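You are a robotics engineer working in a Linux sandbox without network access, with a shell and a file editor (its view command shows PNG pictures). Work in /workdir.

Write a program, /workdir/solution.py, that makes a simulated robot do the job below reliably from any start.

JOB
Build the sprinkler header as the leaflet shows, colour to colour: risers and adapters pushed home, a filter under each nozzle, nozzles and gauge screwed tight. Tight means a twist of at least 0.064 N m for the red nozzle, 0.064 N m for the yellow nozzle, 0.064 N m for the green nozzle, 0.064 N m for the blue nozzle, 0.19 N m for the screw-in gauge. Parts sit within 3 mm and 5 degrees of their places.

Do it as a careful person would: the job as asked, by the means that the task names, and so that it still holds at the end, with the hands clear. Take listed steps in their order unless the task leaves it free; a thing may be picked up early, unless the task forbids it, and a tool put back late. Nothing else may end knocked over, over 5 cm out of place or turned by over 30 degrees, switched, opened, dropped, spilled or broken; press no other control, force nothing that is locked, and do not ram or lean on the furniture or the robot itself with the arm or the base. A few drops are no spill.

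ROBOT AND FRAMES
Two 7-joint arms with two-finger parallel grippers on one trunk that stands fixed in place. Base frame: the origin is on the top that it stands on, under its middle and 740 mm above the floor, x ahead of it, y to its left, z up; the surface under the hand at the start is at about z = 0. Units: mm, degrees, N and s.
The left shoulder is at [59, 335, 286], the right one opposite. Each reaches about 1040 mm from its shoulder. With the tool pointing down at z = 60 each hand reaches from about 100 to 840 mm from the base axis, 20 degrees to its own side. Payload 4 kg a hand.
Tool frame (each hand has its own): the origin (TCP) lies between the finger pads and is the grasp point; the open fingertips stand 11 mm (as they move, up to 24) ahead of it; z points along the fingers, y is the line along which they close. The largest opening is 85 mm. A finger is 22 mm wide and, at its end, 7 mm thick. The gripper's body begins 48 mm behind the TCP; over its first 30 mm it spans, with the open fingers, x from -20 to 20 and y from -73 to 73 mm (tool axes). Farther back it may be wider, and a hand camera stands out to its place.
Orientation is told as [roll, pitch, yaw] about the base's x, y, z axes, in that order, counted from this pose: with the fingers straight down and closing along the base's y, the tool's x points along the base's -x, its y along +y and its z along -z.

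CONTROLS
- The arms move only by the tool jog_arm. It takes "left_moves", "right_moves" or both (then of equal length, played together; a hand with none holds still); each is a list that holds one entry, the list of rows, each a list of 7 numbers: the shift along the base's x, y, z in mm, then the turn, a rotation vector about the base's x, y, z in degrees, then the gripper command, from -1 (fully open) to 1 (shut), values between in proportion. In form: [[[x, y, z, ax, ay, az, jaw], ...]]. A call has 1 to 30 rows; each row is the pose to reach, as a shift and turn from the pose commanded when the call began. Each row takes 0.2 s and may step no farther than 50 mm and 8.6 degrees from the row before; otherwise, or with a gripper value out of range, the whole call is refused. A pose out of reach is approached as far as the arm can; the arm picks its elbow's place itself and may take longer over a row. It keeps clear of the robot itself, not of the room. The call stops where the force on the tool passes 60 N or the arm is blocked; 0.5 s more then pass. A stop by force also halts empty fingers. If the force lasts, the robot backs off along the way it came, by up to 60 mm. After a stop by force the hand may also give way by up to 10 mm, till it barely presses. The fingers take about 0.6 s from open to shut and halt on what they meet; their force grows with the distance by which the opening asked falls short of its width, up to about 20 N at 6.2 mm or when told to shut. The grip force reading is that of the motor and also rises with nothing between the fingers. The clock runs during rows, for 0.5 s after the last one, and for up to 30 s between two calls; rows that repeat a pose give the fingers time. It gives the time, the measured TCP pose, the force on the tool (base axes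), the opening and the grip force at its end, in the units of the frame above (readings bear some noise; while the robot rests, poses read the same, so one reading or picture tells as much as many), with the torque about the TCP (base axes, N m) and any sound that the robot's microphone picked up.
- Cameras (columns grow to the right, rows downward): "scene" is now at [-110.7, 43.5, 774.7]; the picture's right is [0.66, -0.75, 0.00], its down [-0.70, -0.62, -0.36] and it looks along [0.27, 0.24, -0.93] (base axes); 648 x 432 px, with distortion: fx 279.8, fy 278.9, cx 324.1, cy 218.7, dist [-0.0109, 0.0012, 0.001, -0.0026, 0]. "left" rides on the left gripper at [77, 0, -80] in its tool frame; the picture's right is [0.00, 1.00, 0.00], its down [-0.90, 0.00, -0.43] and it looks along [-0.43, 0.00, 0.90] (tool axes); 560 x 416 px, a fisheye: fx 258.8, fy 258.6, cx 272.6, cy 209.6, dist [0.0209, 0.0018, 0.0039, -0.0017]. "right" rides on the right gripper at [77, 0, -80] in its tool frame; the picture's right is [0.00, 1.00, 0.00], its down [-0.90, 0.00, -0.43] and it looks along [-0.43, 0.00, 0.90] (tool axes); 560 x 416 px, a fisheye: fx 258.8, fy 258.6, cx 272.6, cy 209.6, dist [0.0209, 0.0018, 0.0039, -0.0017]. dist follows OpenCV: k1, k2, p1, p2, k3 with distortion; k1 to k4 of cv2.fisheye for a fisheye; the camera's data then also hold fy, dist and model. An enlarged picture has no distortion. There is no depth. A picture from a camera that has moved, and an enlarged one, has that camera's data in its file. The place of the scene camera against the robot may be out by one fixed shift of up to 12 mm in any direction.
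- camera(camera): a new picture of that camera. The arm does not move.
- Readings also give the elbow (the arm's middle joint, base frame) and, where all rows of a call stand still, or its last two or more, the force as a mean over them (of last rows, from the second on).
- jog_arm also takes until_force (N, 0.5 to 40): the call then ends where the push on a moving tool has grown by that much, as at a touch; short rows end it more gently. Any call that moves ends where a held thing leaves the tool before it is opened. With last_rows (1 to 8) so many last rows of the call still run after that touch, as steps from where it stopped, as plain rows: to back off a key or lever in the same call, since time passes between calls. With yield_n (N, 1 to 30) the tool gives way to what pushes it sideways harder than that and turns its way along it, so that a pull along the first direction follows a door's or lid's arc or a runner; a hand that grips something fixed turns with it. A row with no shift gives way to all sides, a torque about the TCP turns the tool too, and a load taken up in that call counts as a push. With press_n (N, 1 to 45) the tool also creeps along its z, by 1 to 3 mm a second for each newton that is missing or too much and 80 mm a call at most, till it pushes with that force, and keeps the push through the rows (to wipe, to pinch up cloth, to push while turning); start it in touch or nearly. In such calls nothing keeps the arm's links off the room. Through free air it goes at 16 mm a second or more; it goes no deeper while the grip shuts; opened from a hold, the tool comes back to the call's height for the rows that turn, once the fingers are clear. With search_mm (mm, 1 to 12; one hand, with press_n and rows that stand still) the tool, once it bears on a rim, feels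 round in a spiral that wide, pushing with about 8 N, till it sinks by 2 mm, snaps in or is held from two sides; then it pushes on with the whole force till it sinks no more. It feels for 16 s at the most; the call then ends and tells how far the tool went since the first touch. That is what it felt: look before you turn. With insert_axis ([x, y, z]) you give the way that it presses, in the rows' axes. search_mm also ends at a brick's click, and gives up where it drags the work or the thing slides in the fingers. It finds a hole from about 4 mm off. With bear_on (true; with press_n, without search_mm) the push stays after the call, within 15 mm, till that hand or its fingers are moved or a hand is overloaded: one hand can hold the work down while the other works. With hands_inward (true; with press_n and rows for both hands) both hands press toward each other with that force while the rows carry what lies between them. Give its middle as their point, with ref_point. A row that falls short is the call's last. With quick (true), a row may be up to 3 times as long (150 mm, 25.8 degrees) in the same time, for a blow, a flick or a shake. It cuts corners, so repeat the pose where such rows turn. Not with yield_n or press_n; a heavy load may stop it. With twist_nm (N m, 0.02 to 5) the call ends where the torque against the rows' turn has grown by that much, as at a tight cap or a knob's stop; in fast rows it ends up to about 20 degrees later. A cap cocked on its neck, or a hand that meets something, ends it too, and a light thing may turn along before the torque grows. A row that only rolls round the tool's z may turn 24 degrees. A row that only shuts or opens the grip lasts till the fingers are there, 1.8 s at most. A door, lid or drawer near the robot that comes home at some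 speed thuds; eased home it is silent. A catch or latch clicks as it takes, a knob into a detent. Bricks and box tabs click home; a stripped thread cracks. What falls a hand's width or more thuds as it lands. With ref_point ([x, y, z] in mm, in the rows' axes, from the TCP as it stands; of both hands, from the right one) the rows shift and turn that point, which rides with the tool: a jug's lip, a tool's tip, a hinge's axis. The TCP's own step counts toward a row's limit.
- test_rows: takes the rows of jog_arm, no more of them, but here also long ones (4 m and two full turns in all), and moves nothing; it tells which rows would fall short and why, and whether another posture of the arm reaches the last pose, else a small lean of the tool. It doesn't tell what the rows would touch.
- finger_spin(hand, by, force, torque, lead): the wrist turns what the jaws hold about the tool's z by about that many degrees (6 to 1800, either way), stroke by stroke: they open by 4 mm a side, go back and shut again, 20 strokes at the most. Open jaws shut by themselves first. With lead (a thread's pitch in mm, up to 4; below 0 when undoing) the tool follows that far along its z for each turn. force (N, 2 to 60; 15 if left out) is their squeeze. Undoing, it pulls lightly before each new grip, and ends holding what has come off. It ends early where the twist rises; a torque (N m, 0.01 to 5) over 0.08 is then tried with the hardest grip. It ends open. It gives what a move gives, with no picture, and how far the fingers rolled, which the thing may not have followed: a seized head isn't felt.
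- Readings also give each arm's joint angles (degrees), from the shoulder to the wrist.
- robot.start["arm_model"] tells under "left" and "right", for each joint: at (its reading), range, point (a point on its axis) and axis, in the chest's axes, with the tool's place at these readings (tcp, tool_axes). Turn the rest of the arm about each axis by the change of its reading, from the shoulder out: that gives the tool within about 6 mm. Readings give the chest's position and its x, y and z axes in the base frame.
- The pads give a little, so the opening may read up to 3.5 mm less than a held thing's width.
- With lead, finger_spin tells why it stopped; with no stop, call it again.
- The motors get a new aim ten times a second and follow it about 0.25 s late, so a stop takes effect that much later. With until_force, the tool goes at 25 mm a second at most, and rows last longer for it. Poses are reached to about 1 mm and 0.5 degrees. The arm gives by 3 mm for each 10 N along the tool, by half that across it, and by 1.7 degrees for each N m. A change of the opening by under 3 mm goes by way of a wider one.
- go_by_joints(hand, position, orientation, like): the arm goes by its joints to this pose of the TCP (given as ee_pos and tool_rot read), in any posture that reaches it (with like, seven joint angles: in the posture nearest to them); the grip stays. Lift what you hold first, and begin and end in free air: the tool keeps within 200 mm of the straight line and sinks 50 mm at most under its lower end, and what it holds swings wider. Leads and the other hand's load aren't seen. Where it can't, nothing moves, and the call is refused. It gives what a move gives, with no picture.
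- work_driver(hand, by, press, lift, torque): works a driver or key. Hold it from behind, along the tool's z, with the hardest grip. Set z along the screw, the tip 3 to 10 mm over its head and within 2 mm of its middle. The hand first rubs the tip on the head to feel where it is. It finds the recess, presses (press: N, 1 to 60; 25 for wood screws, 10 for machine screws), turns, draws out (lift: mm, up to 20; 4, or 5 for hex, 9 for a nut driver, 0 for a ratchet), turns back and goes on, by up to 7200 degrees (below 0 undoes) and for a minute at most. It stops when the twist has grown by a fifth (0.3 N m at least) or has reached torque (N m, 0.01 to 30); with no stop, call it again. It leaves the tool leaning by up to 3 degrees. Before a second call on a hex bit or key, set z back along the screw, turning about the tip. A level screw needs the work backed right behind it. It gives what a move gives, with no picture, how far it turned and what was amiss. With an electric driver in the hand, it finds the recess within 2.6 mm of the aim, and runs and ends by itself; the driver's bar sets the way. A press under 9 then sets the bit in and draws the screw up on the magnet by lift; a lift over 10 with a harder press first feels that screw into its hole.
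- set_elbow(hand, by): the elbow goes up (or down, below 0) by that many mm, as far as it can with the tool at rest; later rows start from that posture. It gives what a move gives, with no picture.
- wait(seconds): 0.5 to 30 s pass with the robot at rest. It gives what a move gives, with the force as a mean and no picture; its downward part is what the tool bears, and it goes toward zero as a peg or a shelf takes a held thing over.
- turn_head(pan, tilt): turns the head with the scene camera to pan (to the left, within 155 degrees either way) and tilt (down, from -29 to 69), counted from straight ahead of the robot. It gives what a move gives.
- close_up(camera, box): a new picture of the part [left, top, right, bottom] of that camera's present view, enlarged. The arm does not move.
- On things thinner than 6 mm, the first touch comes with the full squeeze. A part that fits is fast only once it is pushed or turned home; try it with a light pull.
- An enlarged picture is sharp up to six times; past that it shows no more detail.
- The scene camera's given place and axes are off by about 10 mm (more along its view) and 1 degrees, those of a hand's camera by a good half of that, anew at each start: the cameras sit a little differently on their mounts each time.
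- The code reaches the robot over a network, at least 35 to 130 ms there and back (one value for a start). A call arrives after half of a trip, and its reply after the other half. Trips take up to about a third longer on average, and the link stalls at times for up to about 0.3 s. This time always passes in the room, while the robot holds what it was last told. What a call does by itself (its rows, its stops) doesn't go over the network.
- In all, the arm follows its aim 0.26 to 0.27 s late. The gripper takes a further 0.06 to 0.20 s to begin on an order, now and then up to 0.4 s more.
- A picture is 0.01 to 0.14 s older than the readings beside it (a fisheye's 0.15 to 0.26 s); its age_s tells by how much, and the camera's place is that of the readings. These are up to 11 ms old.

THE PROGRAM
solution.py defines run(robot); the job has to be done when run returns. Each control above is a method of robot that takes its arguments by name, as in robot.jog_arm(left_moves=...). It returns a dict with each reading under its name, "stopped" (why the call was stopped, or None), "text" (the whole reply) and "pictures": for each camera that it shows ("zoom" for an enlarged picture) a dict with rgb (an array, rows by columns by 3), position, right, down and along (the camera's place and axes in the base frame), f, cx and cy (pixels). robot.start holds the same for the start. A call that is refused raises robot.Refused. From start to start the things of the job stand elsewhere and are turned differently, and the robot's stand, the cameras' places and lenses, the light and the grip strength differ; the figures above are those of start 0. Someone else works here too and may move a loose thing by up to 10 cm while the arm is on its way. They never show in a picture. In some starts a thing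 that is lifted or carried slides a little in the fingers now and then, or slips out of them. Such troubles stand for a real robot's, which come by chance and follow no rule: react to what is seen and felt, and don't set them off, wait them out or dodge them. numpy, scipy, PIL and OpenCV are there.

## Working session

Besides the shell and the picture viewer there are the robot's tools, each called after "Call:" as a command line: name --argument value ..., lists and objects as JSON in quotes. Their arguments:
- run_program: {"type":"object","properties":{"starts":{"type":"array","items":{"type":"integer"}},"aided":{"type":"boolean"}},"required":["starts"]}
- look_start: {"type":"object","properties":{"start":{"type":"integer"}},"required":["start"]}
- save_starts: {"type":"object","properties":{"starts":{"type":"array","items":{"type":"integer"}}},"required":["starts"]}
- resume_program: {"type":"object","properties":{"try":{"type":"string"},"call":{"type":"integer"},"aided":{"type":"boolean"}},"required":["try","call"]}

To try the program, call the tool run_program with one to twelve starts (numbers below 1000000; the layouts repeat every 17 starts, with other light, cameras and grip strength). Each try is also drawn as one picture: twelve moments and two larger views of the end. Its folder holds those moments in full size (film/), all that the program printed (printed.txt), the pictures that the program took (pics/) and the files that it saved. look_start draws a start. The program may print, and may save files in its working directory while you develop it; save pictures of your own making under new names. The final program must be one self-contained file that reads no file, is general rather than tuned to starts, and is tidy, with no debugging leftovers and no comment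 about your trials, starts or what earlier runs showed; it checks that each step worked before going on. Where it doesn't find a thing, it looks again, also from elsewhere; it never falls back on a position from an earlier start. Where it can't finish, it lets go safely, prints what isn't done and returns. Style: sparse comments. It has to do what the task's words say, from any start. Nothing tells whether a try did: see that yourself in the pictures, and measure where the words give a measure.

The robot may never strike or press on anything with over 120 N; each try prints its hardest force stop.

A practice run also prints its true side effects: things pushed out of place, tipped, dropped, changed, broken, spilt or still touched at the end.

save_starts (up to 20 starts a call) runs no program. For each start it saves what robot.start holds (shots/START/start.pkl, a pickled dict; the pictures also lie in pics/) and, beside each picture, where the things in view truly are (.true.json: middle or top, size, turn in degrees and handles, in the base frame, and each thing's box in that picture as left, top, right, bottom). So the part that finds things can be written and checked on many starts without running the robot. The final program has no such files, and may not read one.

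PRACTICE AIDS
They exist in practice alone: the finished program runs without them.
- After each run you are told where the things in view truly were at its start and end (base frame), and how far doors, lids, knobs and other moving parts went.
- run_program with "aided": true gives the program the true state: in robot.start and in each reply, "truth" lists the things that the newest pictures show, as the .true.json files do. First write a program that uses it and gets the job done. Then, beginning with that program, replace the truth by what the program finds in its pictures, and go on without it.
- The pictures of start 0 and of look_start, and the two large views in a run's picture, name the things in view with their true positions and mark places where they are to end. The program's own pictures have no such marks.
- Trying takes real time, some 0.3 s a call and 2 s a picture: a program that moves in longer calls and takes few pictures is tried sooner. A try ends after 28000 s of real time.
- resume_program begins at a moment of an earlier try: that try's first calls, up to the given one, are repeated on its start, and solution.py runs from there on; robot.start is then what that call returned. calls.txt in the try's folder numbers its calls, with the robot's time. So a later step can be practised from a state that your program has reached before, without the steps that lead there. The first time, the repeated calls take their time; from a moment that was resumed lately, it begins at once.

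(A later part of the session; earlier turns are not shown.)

```bash
cd /workdir; cat dev/src/00*.py dev/src/10*.py dev/src/20*.py
```

```text
"""Builds the sprinkler header: gauge, risers, adapters, filters, nozzles.

Lengths are in mm, angles in degrees, forces in N, all in the base frame unless named otherwise.
"""
import itertools
from dataclasses import dataclass, field, replace
from functools import cached_property

import cv2
import numpy as np
from scipy.optimize import least_squares
from scipy.spatial.transform import Rotation

UP = np.array([0.0, 0.0, 1.0])


class Trouble(Exception):
    """A step did not go as planned."""


def unit(v):
    return v / (np.linalg.norm(v, axis=-1, keepdims=True) + 1e-12)


def heading(degrees):
    return np.array([np.cos(np.radians(degrees)), np.sin(np.radians(degrees)), 0.0])


def at_height(point, z):
    return np.array([point[0], point[1], z], float)


def turn(rotvec):
    return Rotation.from_rotvec(rotvec, degrees=True).as_matrix()


def angle_between(a, b):
    return np.degrees(np.arccos(np.clip(np.dot(unit(a), unit(b)), -1, 1)))


# ---------------------------------------------------------------- cameras

BENCH_COLOUR = np.float32([128, 160, 132])
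# hue, its spread, range of saturation, range of value
PAINTS = {
    'red': (0, 14, (0.42, 2), (0.2, 9)),
    'yellow': (50, 11, (0.5, 2), (0.3, 9)),
    'green': (132, 28, (0.42, 2), (0.2, 9)),
    'blue': (215, 20, (0.42, 2), (0.25, 9)),
    'black': (0, 200, (-1, 0.5), (-1, 0.4)),
    'white': (0, 200, (-1, 0.13), (0.5, 9)),
    'grey': (0, 200, (-1, 0.17), (0.25, 9)),
    'brass': (38, 14, (0.4, 2), (0.25, 9)),
    'bench': (125, 35, (0.12, 0.4), (0.35, 9)),
}


class View:
    """A picture with its camera's geometry; an enlarged one names the `whole` view that it is part of."""

    def __init__(self, picture, fix=np.zeros(6), whole=None):
        self.rgb = np.asarray(picture['rgb'])
        self.size = np.array(self.rgb.shape[1::-1])
        self.focal = np.array([picture['f'], picture.get('fy', picture['f'])])
        self.centre = np.array([picture['cx'], picture['cy']]) - 0.5
        self.fisheye = picture.get('model') == 'fisheye'
        self.dist = np.array(picture.get('dist', np.zeros(5)), float)
        self.given_axes = Rotation.from_matrix(
            np.array([picture[k] for k in ('right', 'down', 'along')]).T).as_matrix()
        self.whole = whole or self
        self.mount = whole.mount if whole else (np.array(picture['position']), self.given_axes)
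        self.edge_maps = {}
        self.correct(fix)

    def correct(self, fix):
        """Allows for the camera's mounting error: a shift and a turn in its own axes."""
        position, axes = self.mount
        self.fix = fix
        self.eye = position + axes @ fix[:3]
        self.axes = turn(axes @ fix[3:]) @ self.given_axes

    def project(self, points):
        q, k = (np.asarray(points, float) - self.eye) @ self.axes, self.dist
        if self.fisheye:
            r = np.hypot(q[..., 0], q[..., 1]) + 1e-9
            t = np.arctan2(r, q[..., 2])
            m = q[..., :2] * (t * np.polyval([*k[3::-1], 1], t * t) / r)[..., None]
        else:
            x, y = np.moveaxis(np.clip(q[..., :2] / np.maximum(q[..., 2:], 1e-3), -3, 3), -1, 0)
            r2 = x * x + y * y
            g = 1 + r2 * (k[0] + r2 * k[1])
            m = np.stack([x * g + 2 * k[2] * x * y + k[3] * (r2 + 2 * x * x),
                          y * g + 2 * k[3] * x * y + k[2] * (r2 + 2 * y * y)], -1)
        return m * self.focal + self.centre

    def ray(self, pixels):
        m = (np.asarray(pixels, float) - self.centre) / self.focal
        if self.fisheye:
            t = r = np.linalg.norm(m, axis=-1, keepdims=True) + 1e-9
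            for _ in range(8):
                t = r / np.polyval([*self.dist[3::-1], 1], t * t)
            q = np.concatenate([m * np.sin(t) / r, np.cos(t)], -1)
        else:
            m = cv2.undistortPoints(m.reshape(-1, 1, 2), np.eye(3), self.dist).reshape(m.shape)
            q = unit(np.concatenate([m, np.ones_like(m[..., :1])], -1))
        return q @ self.axes.T

    def on_plane(self, pixels, z):
        d = self.ray(pixels)
        return self.eye + d * ((z - self.eye[2]) / np.minimum(d[..., 2:], -1e-3))

    def pixels_per_mm(self, point):
        return self.focal[0] / np.linalg.norm(point - self.eye)

    def shows(self, points, margin=4):
        uv = self.project(points)
        inside = ((uv > margin) & (uv < self.size - margin)).all(-1)
        return inside & (unit(points - self.eye) @ self.axes[:, 2] > 0.47)

    def edges(self, point):
        """Edge direction as a doubled angle, and the slope of brightness; both level off towards one."""
        blur = float(np.clip(round(0.5 * self.pixels_per_mm(point)) / 2, 0.9, 2.5))
        if blur not in self.edge_maps:
            image = cv2.GaussianBlur(np.sqrt(self.rgb.astype(np.float32) + 8), (0, 0), blur)
            gx, gy = (cv2.Scharr(image, -1, *order, scale=blur / 29) for order in ((1, 0), (0, 1)))
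            xx, yy, xy = (gx * gx).sum(2), (gy * gy).sum(2), (gx * gy).sum(2)
            size = np.sqrt(xx + yy) + 1e-6
            slope = np.dstack([gx.mean(2), gy.mean(2)])
            self.edge_maps[blur] = (np.dstack([xx - yy, 2 * xy]) / (size * (size + 0.25))[..., None],
                                    slope / (np.linalg.norm(slope, axis=2, keepdims=True) + 0.25))
        return self.edge_maps[blur]

    @cached_property
    def paints(self):
        """For each paint, how well each pixel agrees with it; the bench serves to balance the colours."""
        image = self.rgb.astype(np.float32)
        pixels = image[::4, ::4].reshape(-1, 3)
        red, green, blue = pixels.T
        bench = pixels[(green > 1.07 * red) & (green > 1.02 * blue) & (green < 1.9 * red) & (green > 60) & (green < 235)]
        if len(bench) > 200:
            image *= BENCH_COLOUR / np.median(bench, 0)
        hue, saturation, value = cv2.split(cv2.cvtColor(image / 255, cv2.COLOR_RGB2HSV))

        def within(x, low, high, soft):
            return np.clip(np.minimum(x - low, high - x) / soft + 0.5, 0, 1)

        return {name: within((hue - h + 180) % 360, 180 - spread, 180 + spread, 8)
                * within(saturation, *s, 0.08) * within(value, *v, 0.1)
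                for name, (h, spread, s, v) in PAINTS.items()}


def lookup(image, pixels):
    """The image's values at an array of pixels; zero outside it."""
    flat = pixels.astype(np.float32).reshape(-1, pixels.shape[-2], 2)
    return cv2.remap(image, flat, None, cv2.INTER_LINEAR).reshape(pixels.shape[:-1] + image.shape[2:])


# ---------------------------------------------------------------- finding things

def circle_points(z, radius, sense=1):
    a = sense * np.linspace(0, 2 * np.pi, int(radius * 3) + 14, endpoint=False)
    step = sense * 2 * np.pi * radius / len(a)
    return np.c_[radius * np.cos(a), radius * np.sin(a), z + 0 * a], step * np.c_[-np.sin(a), np.cos(a), 0 * a]


@dataclass(frozen=True)
class Shape:
    """Stacked cylinders (from, to, radius, paint), and circles (height, radius, 1 if lighter inside else -1)."""
    bands: tuple
    circles: tuple = ()
    ground: tuple = ()

    @property
    def length(self):
        return self.bands[-1][1]

    @property
    def radius(self):
        return max(band[2] for band in self.bands)

    def above(self, height, paint=None):
        """What shows of the shape above this height, where there may be a surface of some paint."""
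        bands = tuple((max(low, height), high, *rest) for low, high, *rest in self.bands if high > height)
        return Shape(bands, self.circles, (paint, height) if paint else ())

    def hidden(self, points, eye):
        """Whether the shape itself hides points from the eye, all in its own frame."""
        d = eye - points
        d[:, 2] += 1e-6
        nearest = -(points[:, :2] * d[:, :2]).sum(1) / ((d[:, :2] ** 2).sum(1) + 1e-9)
        hidden = np.zeros(len(points), bool)
        for low, high, radius, _ in self.bands:
            enter, leave = np.sort((np.array([[low + 0.1], [high - 0.1]]) - points[:, 2]) / d[:, 2], 0)
            t = np.clip(nearest, np.maximum(enter, 0), leave)
            hidden |= (leave > 0) & (np.linalg.norm(points[:, :2] + t[:, None] * d[:, :2], axis=1) < radius - 0.1)
        return hidden

    def contours(self, eye):
        """Visible points on the outline and short steps along it."""
        rims = {(z, radius) for low, high, radius, _ in self.bands for z in (low, high)}
        points, steps = map(list, zip(*(circle_points(*rim) for rim in rims)))
        for (low, high, radius, _), side in itertools.product(self.bands, (-1, 1)):
            if np.hypot(*eye[:2]) > radius:
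                a = np.arctan2(eye[1], eye[0]) + side * np.arccos(radius / np.hypot(*eye[:2]))
                z = np.arange(low + 1, high, 2)
                points.append(np.c_[radius * np.cos(a) + 0 * z, radius * np.sin(a) + 0 * z, z])
                steps.append(np.tile(2 * UP, (len(z), 1)))
        points, steps = np.vstack(points), np.vstack(steps)
        seen = ~self.hidden(points, eye)
        return points[seen], steps[seen]

    def patches(self, eye):
        """For each paint, visible points on the surface and the area that each shows to the eye."""
        found = {}
        for low, high, radius, paint in self.bands:
            a, f = (x.ravel() for x in np.meshgrid(np.radians(np.arange(0, 360, 24)), (0.2, 0.5, 0.8)))
            out = np.c_[np.cos(a), np.sin(a), 0 * a]
            disc = out * radius * np.sqrt(f)[:, None]
            points = np.vstack([out * radius + np.outer(low + f * (high - low), UP), disc + low * UP, disc + high * UP])
            normals = np.vstack([out * 2 * (high - low), 0 * out - radius * UP, 0 * out + radius * UP])
            area = (normals * unit(eye - points)).sum(1) * np.pi * radius / len(a)
            seen = (area > 0) & ~self.hidden(points, eye)
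            if paint and seen.any():
                found.setdefault(paint, []).append(np.c_[points[seen], area[seen]])
        if self.ground:
            points = circle_points(self.ground[1], self.radius + 5)[0][::2]
            points = points[~self.hidden(points, eye)]
            found.setdefault(self.ground[0], []).append(np.c_[points, np.full(len(points), 8.0)])
        return {paint: np.vstack(rows) for paint, rows in found.items()}


@dataclass
class Match:
    foot: np.ndarray
    axis: np.ndarray
    edge: float
    paint: float
    ring: float

    @property
    def score(self):
        return self.paint * (self.edge + max(self.ring, self.edge))


def frame_along(axis):
    side = unit(np.cross(axis, [0.0, 1.0, 0.0] if abs(axis[1]) < 0.8 else [1.0, 0.0, 0.0]))
    return np.array([side, np.cross(axis, side), axis]).T


def compare(view, shape, foot, axis, shifts):
    """How well outline, paints and circles agree with the picture, for each shift of their image in pixels."""
    frame = frame_along(axis)
    eye = (view.eye - foot) @ frame
    scores = np.outer([0.0, 1.0, 0.0], np.ones(len(shifts)))
    directions, slopes = view.edges(foot)

    def trace(points, steps):
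        pixels = view.project(foot + points @ frame.T)
        du, dv = (view.project(foot + (points + 0.01 * steps) @ frame.T) - pixels).T
        return pixels + shifts[:, None], du, dv, np.hypot(du, dv) + 1e-9

    pixels, du, dv, length = trace(*shape.contours(eye))
    weights = np.c_[dv * dv - du * du, -2 * du * dv] / length[:, None] / length.sum()
    scores[0] = np.einsum('knc,nc->k', lookup(directions, pixels), weights)
    patches = shape.patches(eye)
    total = sum(np.sqrt(rows[:, 3].sum()) for rows in patches.values())
    for name, rows in patches.items():
        pixels = view.project(foot + rows[:, :3] @ frame.T) + shifts[:, None]
        area = rows[:, 3].sum()
        scores[1] *= (0.03 + lookup(view.paints[name], pixels) @ rows[:, 3] / area) ** (np.sqrt(area) / total)
    for circle in shape.circles if eye[2] > shape.length else ():
        pixels, du, dv, length = trace(*circle_points(*circle))
        weights = np.c_[dv, -du] / length.sum() / len(shape.circles)
        scores[2] += np.einsum('knc,nc->k', lookup(slopes, pixels), weights)
    return scores


def square_grid(reach, step):
    line = np.arange(-np.ceil(reach / step), np.ceil(reach / step) + 1) * step
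    return np.stack(np.meshgrid(line, line), -1).reshape(-1, 2)


def match(view, shape, foot, reach, axis=UP, normal=UP, pinched=None):
    """The shape's best place within reach of a guess, in the plane through the guess with this normal.

    Between the fingers it can hardly move in the direction in which it is `pinched`.
    """
    scale = view.pixels_per_mm(foot)
    coarse = max(1.0, reach * scale / 40, scale / 4)
    for span, step, weights in ((reach * scale, coarse, (0.5, 1, 1)), (2.5 * coarse, coarse / 2.5, (0.5, 0.3, 1)),
                                (coarse / 2.5, 0.2, (0.3, 0, 1))):
        shifts = square_grid(span, step)
        top = foot + axis * (shape.length if axis[2] > 0.7 else shape.length / 2)
        rays = view.ray(view.project(top) + shifts)
        moves = view.eye + rays * ((top - view.eye) @ normal / (rays @ normal))[:, None] - top
        if pinched is not None:
            near = np.abs(moves @ pinched) < 0.7
            shifts, moves = shifts[near], moves[near]
        scores = compare(view, shape, foot, axis, shifts)
        best = np.argmax(weights @ scores)
        foot = foot + moves[best]
    return Match(foot, axis, *scores[:, best])


OUTLET_TOP, PITCH = 65.0, 70.0
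SOCKET = Shape(((OUTLET_TOP - 0.3, OUTLET_TOP, 14.1, None),),
               ((OUTLET_TOP, 14.1, 1), (OUTLET_TOP, 12.0, -1), (OUTLET_TOP - 1.2, 10.7, -1)))
PORT = Shape(((OUTLET_TOP - 6.5, OUTLET_TOP, 11.4, 'brass'),), ((OUTLET_TOP, 11.4, 1), (OUTLET_TOP, 8.2, -1)))
# paint, weight, height, places along and across the manifold; it is measured from its middle towards the brass end
MANIFOLD_MARKS = (
    ('white', 1.0, 42, [(s, t) for s in range(-190, 181, 12) if abs(abs(s) - 105) > 14 for t in (-9, 9)]),
    ('black', 0.6, 45, [(s, t) for s in (-105, 105) for t in (-8, 0, 8)]),
    ('brass', 0.6, 40, [(s, t) for s in (195, 203, 211) for t in (-5, 5)]),
    ('bench', 1.0, 28, [(s, t) for s in range(-190, 200, 20) for t in (-30, 30)] + [(-215, 0)]))


def find_manifold(view, around, reach, bearings):
    """(score, middle, bearing of the brass end) where the manifold's paints fit best."""
    cell, border = 4.0, 60
    nx, ny = (int(r / cell) for r in reach)
    x, y = np.meshgrid(*(around[i] + cell * np.arange(-n - border, n + border) for i, n in enumerate((nx, ny))),
                       indexing='ij')
    maps = [lookup(view.paints[paint], view.project(np.dstack([x, y, z + 0 * x])))
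            for paint, _, z, _ in MANIFOLD_MARKS]
    found = []
    for bearing in bearings:
        score = 0
        for layer, (_, weight, _, places) in zip(maps, MANIFOLD_MARKS):
            offsets = np.array(places) @ np.array([heading(bearing), heading(bearing + 90)])[:, :2]
            for i, j in np.rint(offsets / cell).astype(int) + border:
                score = score + layer[i:i + 2 * nx, j:j + 2 * ny] * (weight / len(places))
        i, j = np.add(np.unravel_index(score.argmax(), score.shape), border)
        found.append((score.max(), np.array([x[i, j], y[i, j], 0.0]), bearing))
    return max(found, key=lambda item: item[0])


def outlets(middle, bearing):
    """Where the gauge's port and the four sockets stand on the bench, from the brass end on."""
    return middle + np.outer(np.arange(2, -3, -1) * PITCH, heading(bearing))


def calibrate(close_ups, middle, bearing):
    """A camera's mounting error and the manifold's middle and bearing, from (view, outlet, guess); None if unsure."""
    spread = np.array([3, 3, 7, 0.4, 0.4, 0.4, 50, 50, 10])
    x = start = np.r_[np.zeros(6), middle[:2], bearing]
    views, numbers, guesses = map(list, zip(*close_ups))

    def places(x):
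        for view in views:
            view.correct(x[:6])
        return outlets(at_height(x[6:8], 0), x[8])[numbers]

    def errors(x):
        misses = [view.on_plane(pixel, OUTLET_TOP) - place for view, pixel, place in zip(views, pixels, places(x))]
        return np.r_[np.array(misses)[:, :2].ravel(), 0.4 * (x - start) / spread]

    places(x)
    for reach in (14, 4, 1):
        found = [match(view, SOCKET, guess, reach) for view, guess in zip(views, guesses)]
        pixels = [view.project(socket.foot + OUTLET_TOP * UP) for view, socket in zip(views, found)]
        x = least_squares(errors, x, loss='soft_l1', f_scale=0.5).x
        guesses = places(x)
    agree = [socket.ring > 0.4 and np.linalg.norm(socket.foot - guess) < 1 for socket, guess in zip(found, guesses)]
    if sum(agree) >= max(10, 0.6 * len(agree)):
        return x[:6], at_height(x[6:8], 0), x[8]
```

```bash
cd /workdir; cat dev/src/25*.py dev/src/30*.py
```

```text
# ---------------------------------------------------------------- the parts

ORDER = ('red', 'yellow', 'green', 'blue')
RISER_LENGTH = dict(zip(ORDER, (65.0, 83.0, 101.0, 119.0)))
RACK_TOP = 30.0


@dataclass(frozen=True)
class Kind:
    width: float  # between the fingers
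    reach: float  # of the fingertips below its top
    overlap: float  # of its foot with what it is fitted to
    sure: float  # the least score of a true sighting
    racked: float = 0.0  # height of its foot in a rack
    thread: float = 0.0  # how much of the overlap is screwed
    torque: float = 0.0
    snaps: bool = False


KINDS = {
    'gauge': Kind(42.8, 18.5, 13.0, 0.8, racked=18.0, thread=9.0, torque=0.28),
    'riser': Kind(27.4, 27.5, 17.5, 0.45, racked=10.0, snaps=True),
    'adapter': Kind(27.2, 28.5, 15.0, 0.7, snaps=True),
    'filter': Kind(13.7, 7.5, 21.0, 0.55, racked=12.0),
    'nozzle': Kind(24.4, 17.5, 9.0, 0.75, thread=4.8, torque=0.085),
}


def shape_of(name, colour):
    n = RISER_LENGTH.get(colour, 0)
    return {
        'gauge': Shape(((0, 25.2, 6.5, 'brass'), (25.2, 39.6, 21.5, 'black'), (39.6, 44, 21.6, 'grey')),
                       ((44, 19.6, 1), (44.3, 1.6, -1))),
        'riser': Shape(((1.4, n - 28.1, 10.7, 'grey'), (n - 28.1, n - 15.7, 13.5, colour), (n - 15.7, n - 1, 7.9, None),
                        (n - 1, n, 6.8, None)), ((n, 4.9, -1),)),
        'adapter': Shape(((0, 21.2, 13.3, colour), (21.2, 38.6, 13.3, 'black'), (38.6, 47.4, 8.4, 'black'),
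                          (47.4, 48, 7.7, 'black')), ((47, 5.5, -1),)),
        'filter': Shape(((1.2, 21.5, 4.6, None), (21.5, 30, 6.6, 'grey'))),
        'nozzle': Shape(((0, 19.9, 12.25, colour), (19.9, 24.1, 9, colour), (24.1, 25.3, 1.9, None)), ((25.3, 1.9, 1),)),
    }[name]


def blobs(view, paint, z, least, most):
    """The middles of patches of a paint, taken to lie at height z, whose area in square mm is in range."""
    _, _, stats, pixels = cv2.connectedComponentsWithStats((view.paints[paint] > 0.5).astype(np.uint8))
    points = view.on_plane(pixels, z)
    areas = stats[:, cv2.CC_STAT_AREA] * (np.linalg.norm(points - view.eye, axis=1) / view.focal[0]) ** 2
    return points[1:][((areas > least) & (areas < most) & view.shows(points))[1:]]


@dataclass(eq=False)
class Part:
    name: str
    colour: str = None
    foot: np.ndarray = None
    axis: np.ndarray = field(default_factory=UP.copy)
    lost: bool = True

    def __post_init__(self):
        self.kind, self.shape = KINDS[self.name], shape_of(self.name, self.colour)

    def __str__(self):
        return f'{self.colour} {self.name}' if self.colour else self.name

    def looks(self, racked):
        return self.shape.above(RACK_TOP - self.kind.racked, 'brass') if racked else self.shape.above(0, 'bench')

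    @property
    def crown(self):
        return self.shape.above(self.shape.length - self.kind.reach - 1)

    def block(self):
        top = self.foot + self.shape.length * self.axis
        return self.foot, top, self.shape.radius, max(top[2], self.foot[2]) + self.shape.radius * np.hypot(*self.axis[:2])

    def spot(self, view, wanted):
        """All that may be this part, at places that are `wanted`."""
        foot = self.kind.racked
        if self.colour:
            low, high = next(band[:2] for band in self.shape.bands if band[3] == self.colour)
            seeds = blobs(view, self.colour, foot + (low + high) / 2, 25, 2500)
        else:
            area = np.pi * self.shape.radius ** 2
            seeds = blobs(view, 'white', foot + self.shape.length, 0.3 * area, 3 * area)
        return [match(view, self.looks(foot), at_height(seed, foot), 14) for seed in seeds if wanted(seed)]


@dataclass
class Hold:
    """A part's foot and axis in the tool frame."""
    part: Part
    foot: np.ndarray
    axis: np.ndarray

    @classmethod
    def planned(cls, part, lean, offset=0.0):
        across, _, axis = tool_axes(0, lean)
        pinch = part.shape.length - part.kind.reach + np.abs(axis) @ [11, 0, 7]
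        return cls(part, (FINGERTIP - 7) * UP - pinch * axis + offset * across, axis)

    @property
    def lean(self):
        return np.degrees(np.arctan2(self.axis[0], -self.axis[2]))

    @property
    def pinch(self):
        """The point of the part's axis between the pads."""
        return self.foot + self.axis * (self.part.shape.length - 0.75 * self.part.kind.reach)

    @property
    def centred(self):
        return abs(self.lean) < 2.5 and abs(self.pinch[0]) < 1.2

    def slid(self, drop, lean):
        """The hold after the part has slid along the fingers and swivelled between them."""
        spin = turn([0, -lean, 0])
        return Hold(self.part, self.pinch + spin @ (self.foot - self.pinch) + drop * UP, spin @ self.axis)

    def pose(self, foot, yaw):
        """The tool's pose that stands the part on this foot."""
        axes = tool_axes(yaw, self.lean)
        return foot - axes @ self.foot, axes

    def poses(self, foot):
        return [(0.0, *pose) for pose in zip(*self.pose(foot, np.arange(0, 360, 10)))]

    def outline(self):
        points = [circle_points(z, radius)[0][::5] for low, high, radius, _ in self.part.shape.bands for z in (low, high)]
        return self.foot + np.vstack(points) @ frame_along(self.axis).T

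    def seen(self, view, position, axes, shape, reach):
        """How well the picture shows the part near where it is held, and the hold that it shows."""
        found = match(view, shape, position + axes @ self.foot, reach, axes @ self.axis, axes[:, 2], axes[:, 1])
        return found, Hold(self.part, (found.foot - position) @ axes, self.axis)

    def follow(self, view, position, axes):
        """Like `seen`, but the part may have slid and swivelled."""
        def trial(hold, reach):
            found, hold = hold.seen(view, position, axes, self.part.shape, reach)
            across, _, drop = np.abs(hold.pinch - self.pinch)
            moved = 0.03 * across + 0.015 * drop + 0.004 * abs(hold.lean - self.lean)
            return found.edge + 0.3 * found.ring - moved, found, hold

        best = trial(self, 3)
        for drops, leans, reach in (((0, 3, 6, 10), range(-24, 25, 6), 3), ((-2, 0, 2), (-4, -2, 0, 2, 4), 2),
                                    ((-1, 0, 1), (-1, 0, 1), 1), ((-0.5, 0, 0.5), (-0.4, 0, 0.4), 0.5)):
            best = max([best] + [trial(best[2].slid(*change), reach) for change in itertools.product(drops, leans)],
                       key=lambda item: item[0])
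        return best[1:]


# ---------------------------------------------------------------- arms

FLIP = np.diag([-1.0, 1.0, -1.0])
UPPER_ARM, FOREARM, WRIST_TO_TCP, LINK_RADIUS = 420.8, 314.3, 309.5, 48.0
FULL_GAP, FINGERTIP = 85.0, 23.5


def tool_axes(yaw, tilt=0.0):
    """Fingers down and closing level; a tilt over zero leans the wrist away from the camera's side."""
    angles = np.stack(np.broadcast_arrays(yaw, tilt), -1)
    return Rotation.from_euler('ZY', angles, degrees=True).as_matrix() @ FLIP


def box_points(*ranges):
    grid = np.array(list(itertools.product(
        *(np.linspace(a, b, int(abs(b - a) / 14) + 2) for a, b in ranges))))
    return grid[((grid == grid.min(0)) | (grid == grid.max(0))).sum(1) >= 2]


def hand_points(gap):
    """Points on the outline of the gripper, its camera and the wrist, in the tool frame."""
    half = gap / 2
    knuckle = 64 + 9 * gap / FULL_GAP
    finger = [box_points((-11, 11), (half, half + 8), (FINGERTIP, 16)),
              box_points((-11, 11), (half, half + 14), (15, -20))]
    finger += [box_points((-18, 18), (half, np.interp(z, (20, 60), (half + 16, knuckle))), (-z, -z - 1))
               for z in (22, 34, 46)]
    finger = np.vstack(finger)
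    wrist = [at_height(r * heading(a), -z) for z, r in [(80, 38), (100, 38), *((z, 47) for z in range(120, 320, 25))]
             for a in range(0, 360, 20)]
    return np.vstack([finger, finger * [1, -1, 1], wrist,
                      box_points((-20, 20), (-knuckle, knuckle), (-56, -90)),
                      box_points((-20, 20), (-40, 40), (-47, -48)),
                      box_points((30, 97), (-22, 22), (-76, -115)),
                      box_points((30, 78), (-46, 46), (-122, -174)),
                      box_points((-30, -53), (-25, 25), (-78, -122))])


class Arm:
    def __init__(self, rig, side):
        self.rig, self.side = rig, side
        self.mirror = np.array([1.0, 1.0 if side == 'left' else -1.0, 1.0])
        self.model = {k: np.array(v) for k, v in rig.robot.start['arm_model'][side].items()}
        self.chest = np.array(rig.state['chest position'])
        self.shoulder = at_height(self.model['point'][0], 0) + self.chest
        self.aim = self.position, self.axes
        self.opening = FULL_GAP
        self.load = None
        self.fix = np.zeros(6)
        self.rest = None
        self.parked = False
        self.lens = rig.robot.camera(camera=side)['pictures'][side]
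        self.camera_at = (self.lens['position'] - self.position) @ self.axes
        self.camera_axes = self.axes.T @ View(self.lens).axes

    def reading(self, name):
        return np.array(self.rig.state[f'{self.side}_{name}'], float)

    @property
    def position(self):
        return self.reading('ee_pos')

    @property
    def axes(self):
        return Rotation.from_euler('xyz', self.reading('tool_rot'), degrees=True).as_matrix() @ FLIP

    @property
    def joints(self):
        return self.reading('joint angles')

    @property
    def gap(self):
        return float(self.reading('finger_gap'))

    def solve(self, position, axes):
        """Elbow-up joint angles for one pose or many, and whether they are within range."""
        tool = (axes * self.mirror * self.mirror[:, None]).reshape(-1, 3, 3)
        w = (position - self.shoulder) * self.mirror - WRIST_TO_TCP * tool[:, :, 2]
        span = np.linalg.norm(w, axis=1)
        bend = np.arccos(np.clip((span ** 2 - UPPER_ARM ** 2 - FOREARM ** 2) / (2 * UPPER_ARM * FOREARM), -1, 1))
        swing = np.arctan2(w[:, 1], w[:, 0])
        lean = np.arccos(w[:, 2] / span) - np.arctan2(FOREARM * np.sin(bend), UPPER_ARM + FOREARM * np.cos(bend))
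        forearm = Rotation.from_euler('ZY', np.c_[swing, lean + bend]).as_matrix()
        m = forearm.transpose(0, 2, 1) @ tool
        q = np.degrees(np.c_[-swing, lean, 0 * lean, bend, np.arctan2(m[:, 1, 2], m[:, 0, 2]),
                             np.arccos(np.clip(m[:, 2, 2], -1, 1)), np.arctan2(-m[:, 2, 1], m[:, 2, 0])])
        low, high = self.model['range'].T
        ok = ((q > low + [40, 5, 0, 20, 75, 132, 15]) & (q < high - [40, 5, 0, 1.5, 75, 4, 15])).all(1)
        return (q, ok) if np.ndim(axes) == 3 else (q[0], ok[0])

    def forward(self, joints):
        """TCP, tool axes and the places of shoulder, elbow and wrist at these joint angles."""
        m = self.model
        spin, shift, places = np.eye(3), self.chest, []
        for point, step in zip(m['point'], turn(m['axis'] * (joints - m['at'])[:, None])):
            places.append(spin @ point + shift)
            spin, shift = spin @ step, shift + spin @ (point - step @ point)
        return spin @ m['tcp'] + shift, spin @ m['tool_axes'].T, places[1::2]

    def outline(self):
        points = hand_points(self.opening or self.gap)
        return points if self.load is None else np.vstack([points, self.load.outline()])

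    def capsules(self, joints=None):
        tcp, axes, (shoulder, elbow, wrist) = self.forward(self.joints if joints is None else joints)
        return [(at_height(self.shoulder, 0), self.shoulder, LINK_RADIUS), (shoulder, elbow, LINK_RADIUS + 4),
                (elbow, wrist, LINK_RADIUS), (wrist, tcp, LINK_RADIUS),
                (tcp - 130 * axes[:, 2], tcp - 70 * axes[:, 2], 100.0)]

    def jog(self, rows, **options):
        """Runs rows of shift and turn; gives why they ended early, if they did."""
        jaw = 1 - 2 * self.opening / FULL_GAP
        moves = [[[*map(float, row), float(jaw)] for row in rows]]
        reply = self.rig.call('jog_arm', **{f'{self.side}_moves': moves}, **options)
        stop = reply['stopped'] or ('out of reach' if 'out of reach' in reply['text'] else None)
        if stop or 'press_n' in options:
            self.aim = self.position, self.axes
        else:
            self.aim = self.aim[0] + rows[-1][:3], turn(rows[-1][3:]) @ self.aim[1]
        return stop

    def slide(self, position, axes=None, step=30.0, settle=2, **options):
        shift = position - self.aim[0]
        spin = np.zeros(3) if axes is None else Rotation.from_matrix(axes @ self.aim[1].T).as_rotvec(degrees=True)
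        count = int(max(min(np.linalg.norm(shift) / step, 27), np.linalg.norm(spin) / 8)) + 1
        parts = [*np.linspace(0, 1, count + 1)[1:], *[1] * settle]
        return self.jog([np.r_[shift, spin] * p for p in parts], **options)

    def move(self, position, axes=None, **options):
        stop = self.slide(position, axes, **options)
        if stop:
            raise Trouble(f'the {self.side} arm stopped on its way ({stop})')

    def grip(self, opening):
        self.opening = float(np.clip(opening, 0, FULL_GAP))
        self.jog([np.zeros(6)])

    def swing(self, position, axes):
        angles = Rotation.from_matrix(axes @ FLIP).as_euler('xyz', degrees=True)
        self.parked = False
        try:
            reply = self.rig.call('go_by_joints', hand=self.side, position=position.tolist(),
                                  orientation=angles.tolist(), like=self.solve(position, axes)[0].tolist())
        except self.rig.robot.Refused as refusal:
            raise Trouble(f'the {self.side} arm cannot go there ({refusal})')
        self.aim = self.position, self.axes
        if reply['stopped'] or np.linalg.norm(self.position - position) > 5:
            raise Trouble(f'the {self.side} arm did not arrive ({reply["stopped"]})')

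    def view(self, picture):
        return View({**picture, 'position': self.position + self.axes @ self.camera_at}, self.fix)

    def picture(self):
        return self.view(self.rig.robot.camera(camera=self.side)['pictures'][self.side])

    def close_up(self, point, radius):
        right, down, along = (self.axes @ self.camera_axes).T
        whole = self.view({**self.lens, 'right': right, 'down': down, 'along': along})
        return self.rig.close_up(self.side, whole, point, radius)


class Rig:
    def __init__(self, robot):
        self.robot = robot
        self.state = robot.start
        self.arms = [Arm(self, side) for side in ('left', 'right')]
        ahead = heading(self.state['head pan, tilt'][0])
        self.mast = [(0 * UP, 10 * UP, 50.0), (80 * UP, 80 * UP + 55 * ahead, 36.0),
                     (80 * UP, 780 * UP - 60 * ahead, 45.0)]

    def call(self, control, **arguments):
        self.state = getattr(self.robot, control)(**arguments)
        return self.state

    def other(self, arm):
        return self.arms[arm is self.arms[0]]

    def scene(self):
        return View(self.robot.camera(camera='scene')['pictures']['scene'])

    def close_up(self, camera, whole, point, radius):
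        """An enlarged picture of the ball round the point; `whole` is the camera's present view."""
        half = int(np.clip(whole.focal[0] * radius / np.linalg.norm(point - whole.eye), 47, 150))
        corner = np.clip(whole.project(point) - half, 0, whole.size - 2 * half).astype(int)
        zoom = self.robot.close_up(camera=camera, box=[*corner.tolist(), *(corner + 2 * half).tolist()])
        return View(zoom['pictures']['zoom'], whole.fix, whole)
```

```bash
cd /workdir; cat dev/src/40*.py dev/src/45*.py
```

```text
# ---------------------------------------------------------------- planning

def capsule_gaps(points, a, b, radius):
    """Distances from each point to the surface of each capsule."""
    d = b - a
    along, length = points @ d.T - (a * d).sum(1), (d * d).sum(1) + 1e-9
    t = np.clip(along / length, 0, 1)
    squares = (points * points).sum(1)[:, None] - 2 * points @ a.T + (a * a).sum(1) - t * (2 * along - t * length)
    return np.sqrt(np.maximum(squares, 0)) - radius


def columns(rows):
    return [np.array(column) for column in zip(*rows)]


class Blocks:
    """Things on the bench, each as (end, end, radius, top), within bounds that tell the room left at points."""

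    def __init__(self, blocks, bounds):
        a, b, radius, self.tops = columns(blocks)
        self.outlines, self.bounds = (a[:, :2], b[:, :2], radius), bounds

    def gap(self, points, headroom=0.0):
        """The least sideways room of the points."""
        low = points[points[:, 2] < self.tops.max() + headroom]
        gaps = capsule_gaps(low[:, :2], *self.outlines)[low[:, 2:] < self.tops + headroom]
        return min(gaps.min(initial=100.0), self.bounds(points))

    def hide(self, eye, point):
        return self.gap(np.linspace(point, eye, 70)) < 0


class Space:
    """What one arm must keep clear of: the blocks and the robot, whose other arm is at rest."""

    def __init__(self, arm, blocks):
        other = arm.rig.other(arm)
        self.arm, self.blocks = arm, blocks
        self.robot = arm.rig.mast + other.capsules(other.rest)

    def room(self, joints, position, axes, points, headroom=3.0, floor=1.4, thorough=False):
        """Sideways room to the things on the bench, and room to the robot."""
        cloud = position + points @ axes.T
        bench = self.blocks.gap(cloud, headroom) if cloud[:, 2].min() > floor else -100.0
        if bench < 0 and not thorough:
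            return bench, 0.0
        own = self.arm.capsules(joints)
        links = np.vstack([np.linspace(a, b, 12) for a, b, _ in own[1:3]])
        bench = min(bench, self.blocks.gap(links - LINK_RADIUS * UP, headroom) - 25)
        robot = min(capsule_gaps(cloud[::2], *columns(self.robot + own[:2])).min(),
                    capsule_gaps(links, *columns(self.robot)).min() - LINK_RADIUS)
        return bench, robot

    def best_pose(self, poses, points, least=3.0, enough=12.0, since=None, rise=0.0, limit=np.inf):
        """The cheapest (cost, position, axes, joints) of the poses (extra cost, position, axes), or None."""
        extra, positions, axes = columns(poses)
        joints, ok = self.arm.solve(positions, axes)
        ok &= self.arm.solve(positions + rise * UP, axes)[1]
        costs = extra + 0.1 * np.abs(joints - (self.arm.joints if since is None else since)).max(1)
        costs += 0.1 * np.maximum(np.abs(joints[:, 6]) - 120, 0)
        best = None
        for i in sorted(np.flatnonzero(ok), key=lambda i: costs[i]):
            if costs[i] > limit:
                break
            bench, robot = self.room(joints[i], positions[i], axes[i], points)
            cost = costs[i] + 4 * max(enough - bench, 0) + max(35 - robot, 0)
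            if bench >= least and robot >= 10 and cost < limit:
                limit, best = cost, (cost, positions[i], axes[i], joints[i])
        return best

    def route(self, start, goal, points):
        """The lowest two places, over the start and the goal, between which a swing of the joints is clear."""
        (a, a_axes, a_joints), (b, b_axes) = start, goal
        for level in np.arange(min(a[2], b[2]), 541, 20):
            ends = at_height(a, max(a[2], level)), at_height(b, max(b[2], level))
            (first, first_ok), (last, last_ok) = self.arm.solve(ends[0], a_axes), self.arm.solve(ends[1], b_axes)
            lift = np.zeros(3)
            if level <= a[2] or not first_ok or abs(a_joints[2]) > 30:
                first, lift = a_joints, ends[0] - a
            if not last_ok:
                continue
            rooms = []
            for t in np.linspace(0, 1, int(np.abs(last - first).max() / 5) + 3):
                joints = first + t * (last - first)
                position, axes, _ = self.arm.forward(joints)
                rooms.append(self.room(joints, position + (1 - t) * lift, axes, points, 18.0, 62.0, level > 440))
                if level > 440 and len(rooms) == 1:
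                    least = min(12, rooms[0][0] - 5)
                elif len(rooms) == 1:
                    least = 12
                if rooms[-1][0] < least:
                    break
            else:
                robot = np.array(rooms)[:, 1]
                if robot.min() > min(15, robot[0] - 2, robot[-1] - 2):
                    return ends

    def travel(self, position, axes):
        """Up, over and down to the pose, by way of a pose in front of the shoulder if need be."""
        arm, points = self.arm, self.arm.outline()
        here = *arm.aim, arm.joints
        legs = [(self.route(here, (position, axes), points), axes)]
        for out in (-25, 0, 25):
            if all(ends for ends, _ in legs):
                break
            bearing = out * arm.mirror[1]
            via = at_height(arm.shoulder + 300 * heading(bearing), 400), tool_axes(180 + bearing)
            legs = [(self.route(here, via, points), via[1]),
                    (self.route((*via, arm.solve(*via)[0]), (position, axes), points), axes)]
        if not all(ends for ends, _ in legs):
            raise Trouble(f'no clear way for the {arm.side} arm')
        for (first, last), leg_axes in legs:
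            if abs(first[2] - arm.aim[0][2]) > 1:
                arm.move(first, settle=0)
            arm.swing(last, leg_axes)
        if last[2] > position[2] + 1:
            arm.move(position, axes)

    def viewpoint(self, point, distance, yaws=range(0, 360, 15)):
        """A pose from which the hand's camera looks steeply down on the point, or None."""
        arm, poses = self.arm, []
        sight = arm.camera_axes @ unit(np.array([0, -0.1, 1]))
        for yaw, tilt, farther in itertools.product(yaws, (-20, -10, 0, 15, 30, 45, 60), (0, 40, 80)):
            axes = tool_axes(yaw, tilt)
            eye = point - (distance + farther) * axes @ sight
            poses.append((0.4 * abs(tilt - 5) + 0.2 * farther, eye - axes @ arm.camera_at, axes))
        return self.best_pose(poses, arm.outline(), least=20, enough=20)


# ---------------------------------------------------------------- the bench

AHEAD, LEFT = heading(0), heading(90)
STEPS = [('gauge', None, 0)] + [(name, None if name == 'filter' else colour, i + 1)
                                for name in ('riser', 'adapter', 'filter', 'nozzle') for i, colour in enumerate(ORDER)]


def seat_heights():
    heights, tops = {}, [PORT_TOP] + 4 * [OUTLET_TOP]
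    for name, colour, outlet in STEPS:
        heights[name, outlet] = tops[outlet] - KINDS[name].overlap
        tops[outlet] = heights[name, outlet] + shape_of(name, colour).length
    return heights, tops


SEAT_HEIGHTS, FULL_HEIGHTS = seat_heights()


class Bench:
    """What is known of the manifold, the parts and the things round them."""

    def __init__(self, middle, bearing):
        self.middle, self.bearing = middle, bearing
        self.loose = [Part(name, colour) for name, colour, _ in STEPS]
        self.tops = [PORT_TOP] + 4 * [OUTLET_TOP]
        self.racks = []
        self.strips = np.arange(-700.0, 701, 50)
        self.depths = np.full(len(self.strips), 110.0)

    def seat(self, name, outlet):
        return at_height(outlets(self.middle, self.bearing)[outlet], SEAT_HEIGHTS[name, outlet])

    def bounds(self, points):
        """The room left to the leaflets, which lean back, and to the walls."""
        x, y, z = (points - self.middle).T
        depth = np.where(z < 310, np.interp(y, self.strips, self.depths) + 0.35 * z, 440)
        return min((depth - x).min(), 685 - y.max())

    def blocks(self, but=None, finished=False, loose=True, blind=False):
        """All in the way but for one part or outlet; `blind` allows for tall parts anywhere."""
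        along = heading(self.bearing)
        blocks = [(self.middle - 182 * along, self.middle + 214 * along, 17, 48)]
        for i, (place, top) in enumerate(zip(outlets(self.middle, self.bearing), FULL_HEIGHTS if finished else self.tops)):
            if i != but:
                blocks.append((place, place, 22 if i == 0 and top > PORT_TOP else 14, top))
        if loose:
            blocks += self.racks + [part.block() for part in self.loose if part is not but and not part.lost]
        if blind:
            blocks.append((self.middle, self.middle, 2000, 135))
        return Blocks(blocks, self.bounds)

    def free_spots(self, part):
        """Places in front of the manifold to stand the part on, the best first."""
        blocks, chosen = self.blocks(but=part), []
        spots = [self.middle + [x, y, 0] for x in range(-230, -60, 20) for y in range(-460, 461, 20)]
        rooms = [blocks.gap(spot[None]) for spot in spots]
        costs = [np.linalg.norm(spot - part.foot) + 8 * max(70 - room, 0) for spot, room in zip(spots, rooms)]
        for i in np.argsort(costs):
            if rooms[i] > 40 and all(np.linalg.norm(spots[i] - other) > 50 for other in chosen):
                chosen.append(spots[i])
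        return chosen

    def measure_depths(self, views):
        """How far the bare bench reaches behind the manifold, strip by strip."""
        xs = np.arange(100.0, 260, 5)
        y, x = np.meshgrid((self.strips[:, None] + np.arange(-20, 21, 10)).ravel(), xs, indexing='ij')
        points = self.middle + np.dstack([x, y, 0 * x])
        bare = np.max([lookup(view.paints['bench'], view.project(points)) * view.shows(points) for view in views], 0)
        bare = bare.reshape(len(self.strips), -1, len(xs)).mean(1)
        self.depths = cv2.erode(np.maximum(xs[np.cumsum(bare - 0.4, 1).argmax(1)] - 5, 100), np.ones((3, 1))).ravel()

    def notice(self, views):
        """Brings the places of the loose parts up to date with what the views show."""
        fixtures, sightings = self.blocks(loose=False), []
        for kind, view in itertools.product({str(part): part for part in self.loose}.values(), views):
            def wanted(point):
                x, y, _ = point - self.middle
                return x > -345 and abs(y) < 520 and not fixtures.hide(view.eye, point)
            sightings += [(found, kind) for found in kind.spot(view, wanted) if found.score > kind.kind.sure]
        pending, taken = list(self.loose), []
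        for found, kind in sorted(sightings, key=lambda item: -item[0].score):
            alike = [part for part in pending if str(part) == str(kind)]
            if alike and all(np.linalg.norm((found.foot - foot)[:2]) > 18 for foot in taken):
                part = min(alike, key=lambda part: 20 if part.lost else np.linalg.norm(part.foot - found.foot))
                taken.append(found.foot)
                if part.lost or np.linalg.norm(part.foot - found.foot) < 10 or self.gone(part, views):
                    pending.remove(part)
                    self.put(part, found.foot, found.axis)

    def gone(self, part, views):
        others = self.blocks(but=part)
        middle = part.foot + part.axis * part.shape.length * 0.8
        scores = [match(view, part.shape, part.foot, 4, part.axis).score
                  for view in views if view.shows(middle, 30) and not others.hide(view.eye, middle)]
        return bool(scores) and max(scores) < 0.5 * part.kind.sure

    def put(self, part, foot, axis):
        part.foot, part.axis, part.lost = foot, axis, False
        if part.kind.racked and foot[2] == part.kind.racked and all(
                np.linalg.norm(foot - rack[0]) > 15 for rack in self.racks):
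            self.racks.append((foot, foot, {'filter': 32, 'riser': 42, 'gauge': 50}[part.name], RACK_TOP))
```

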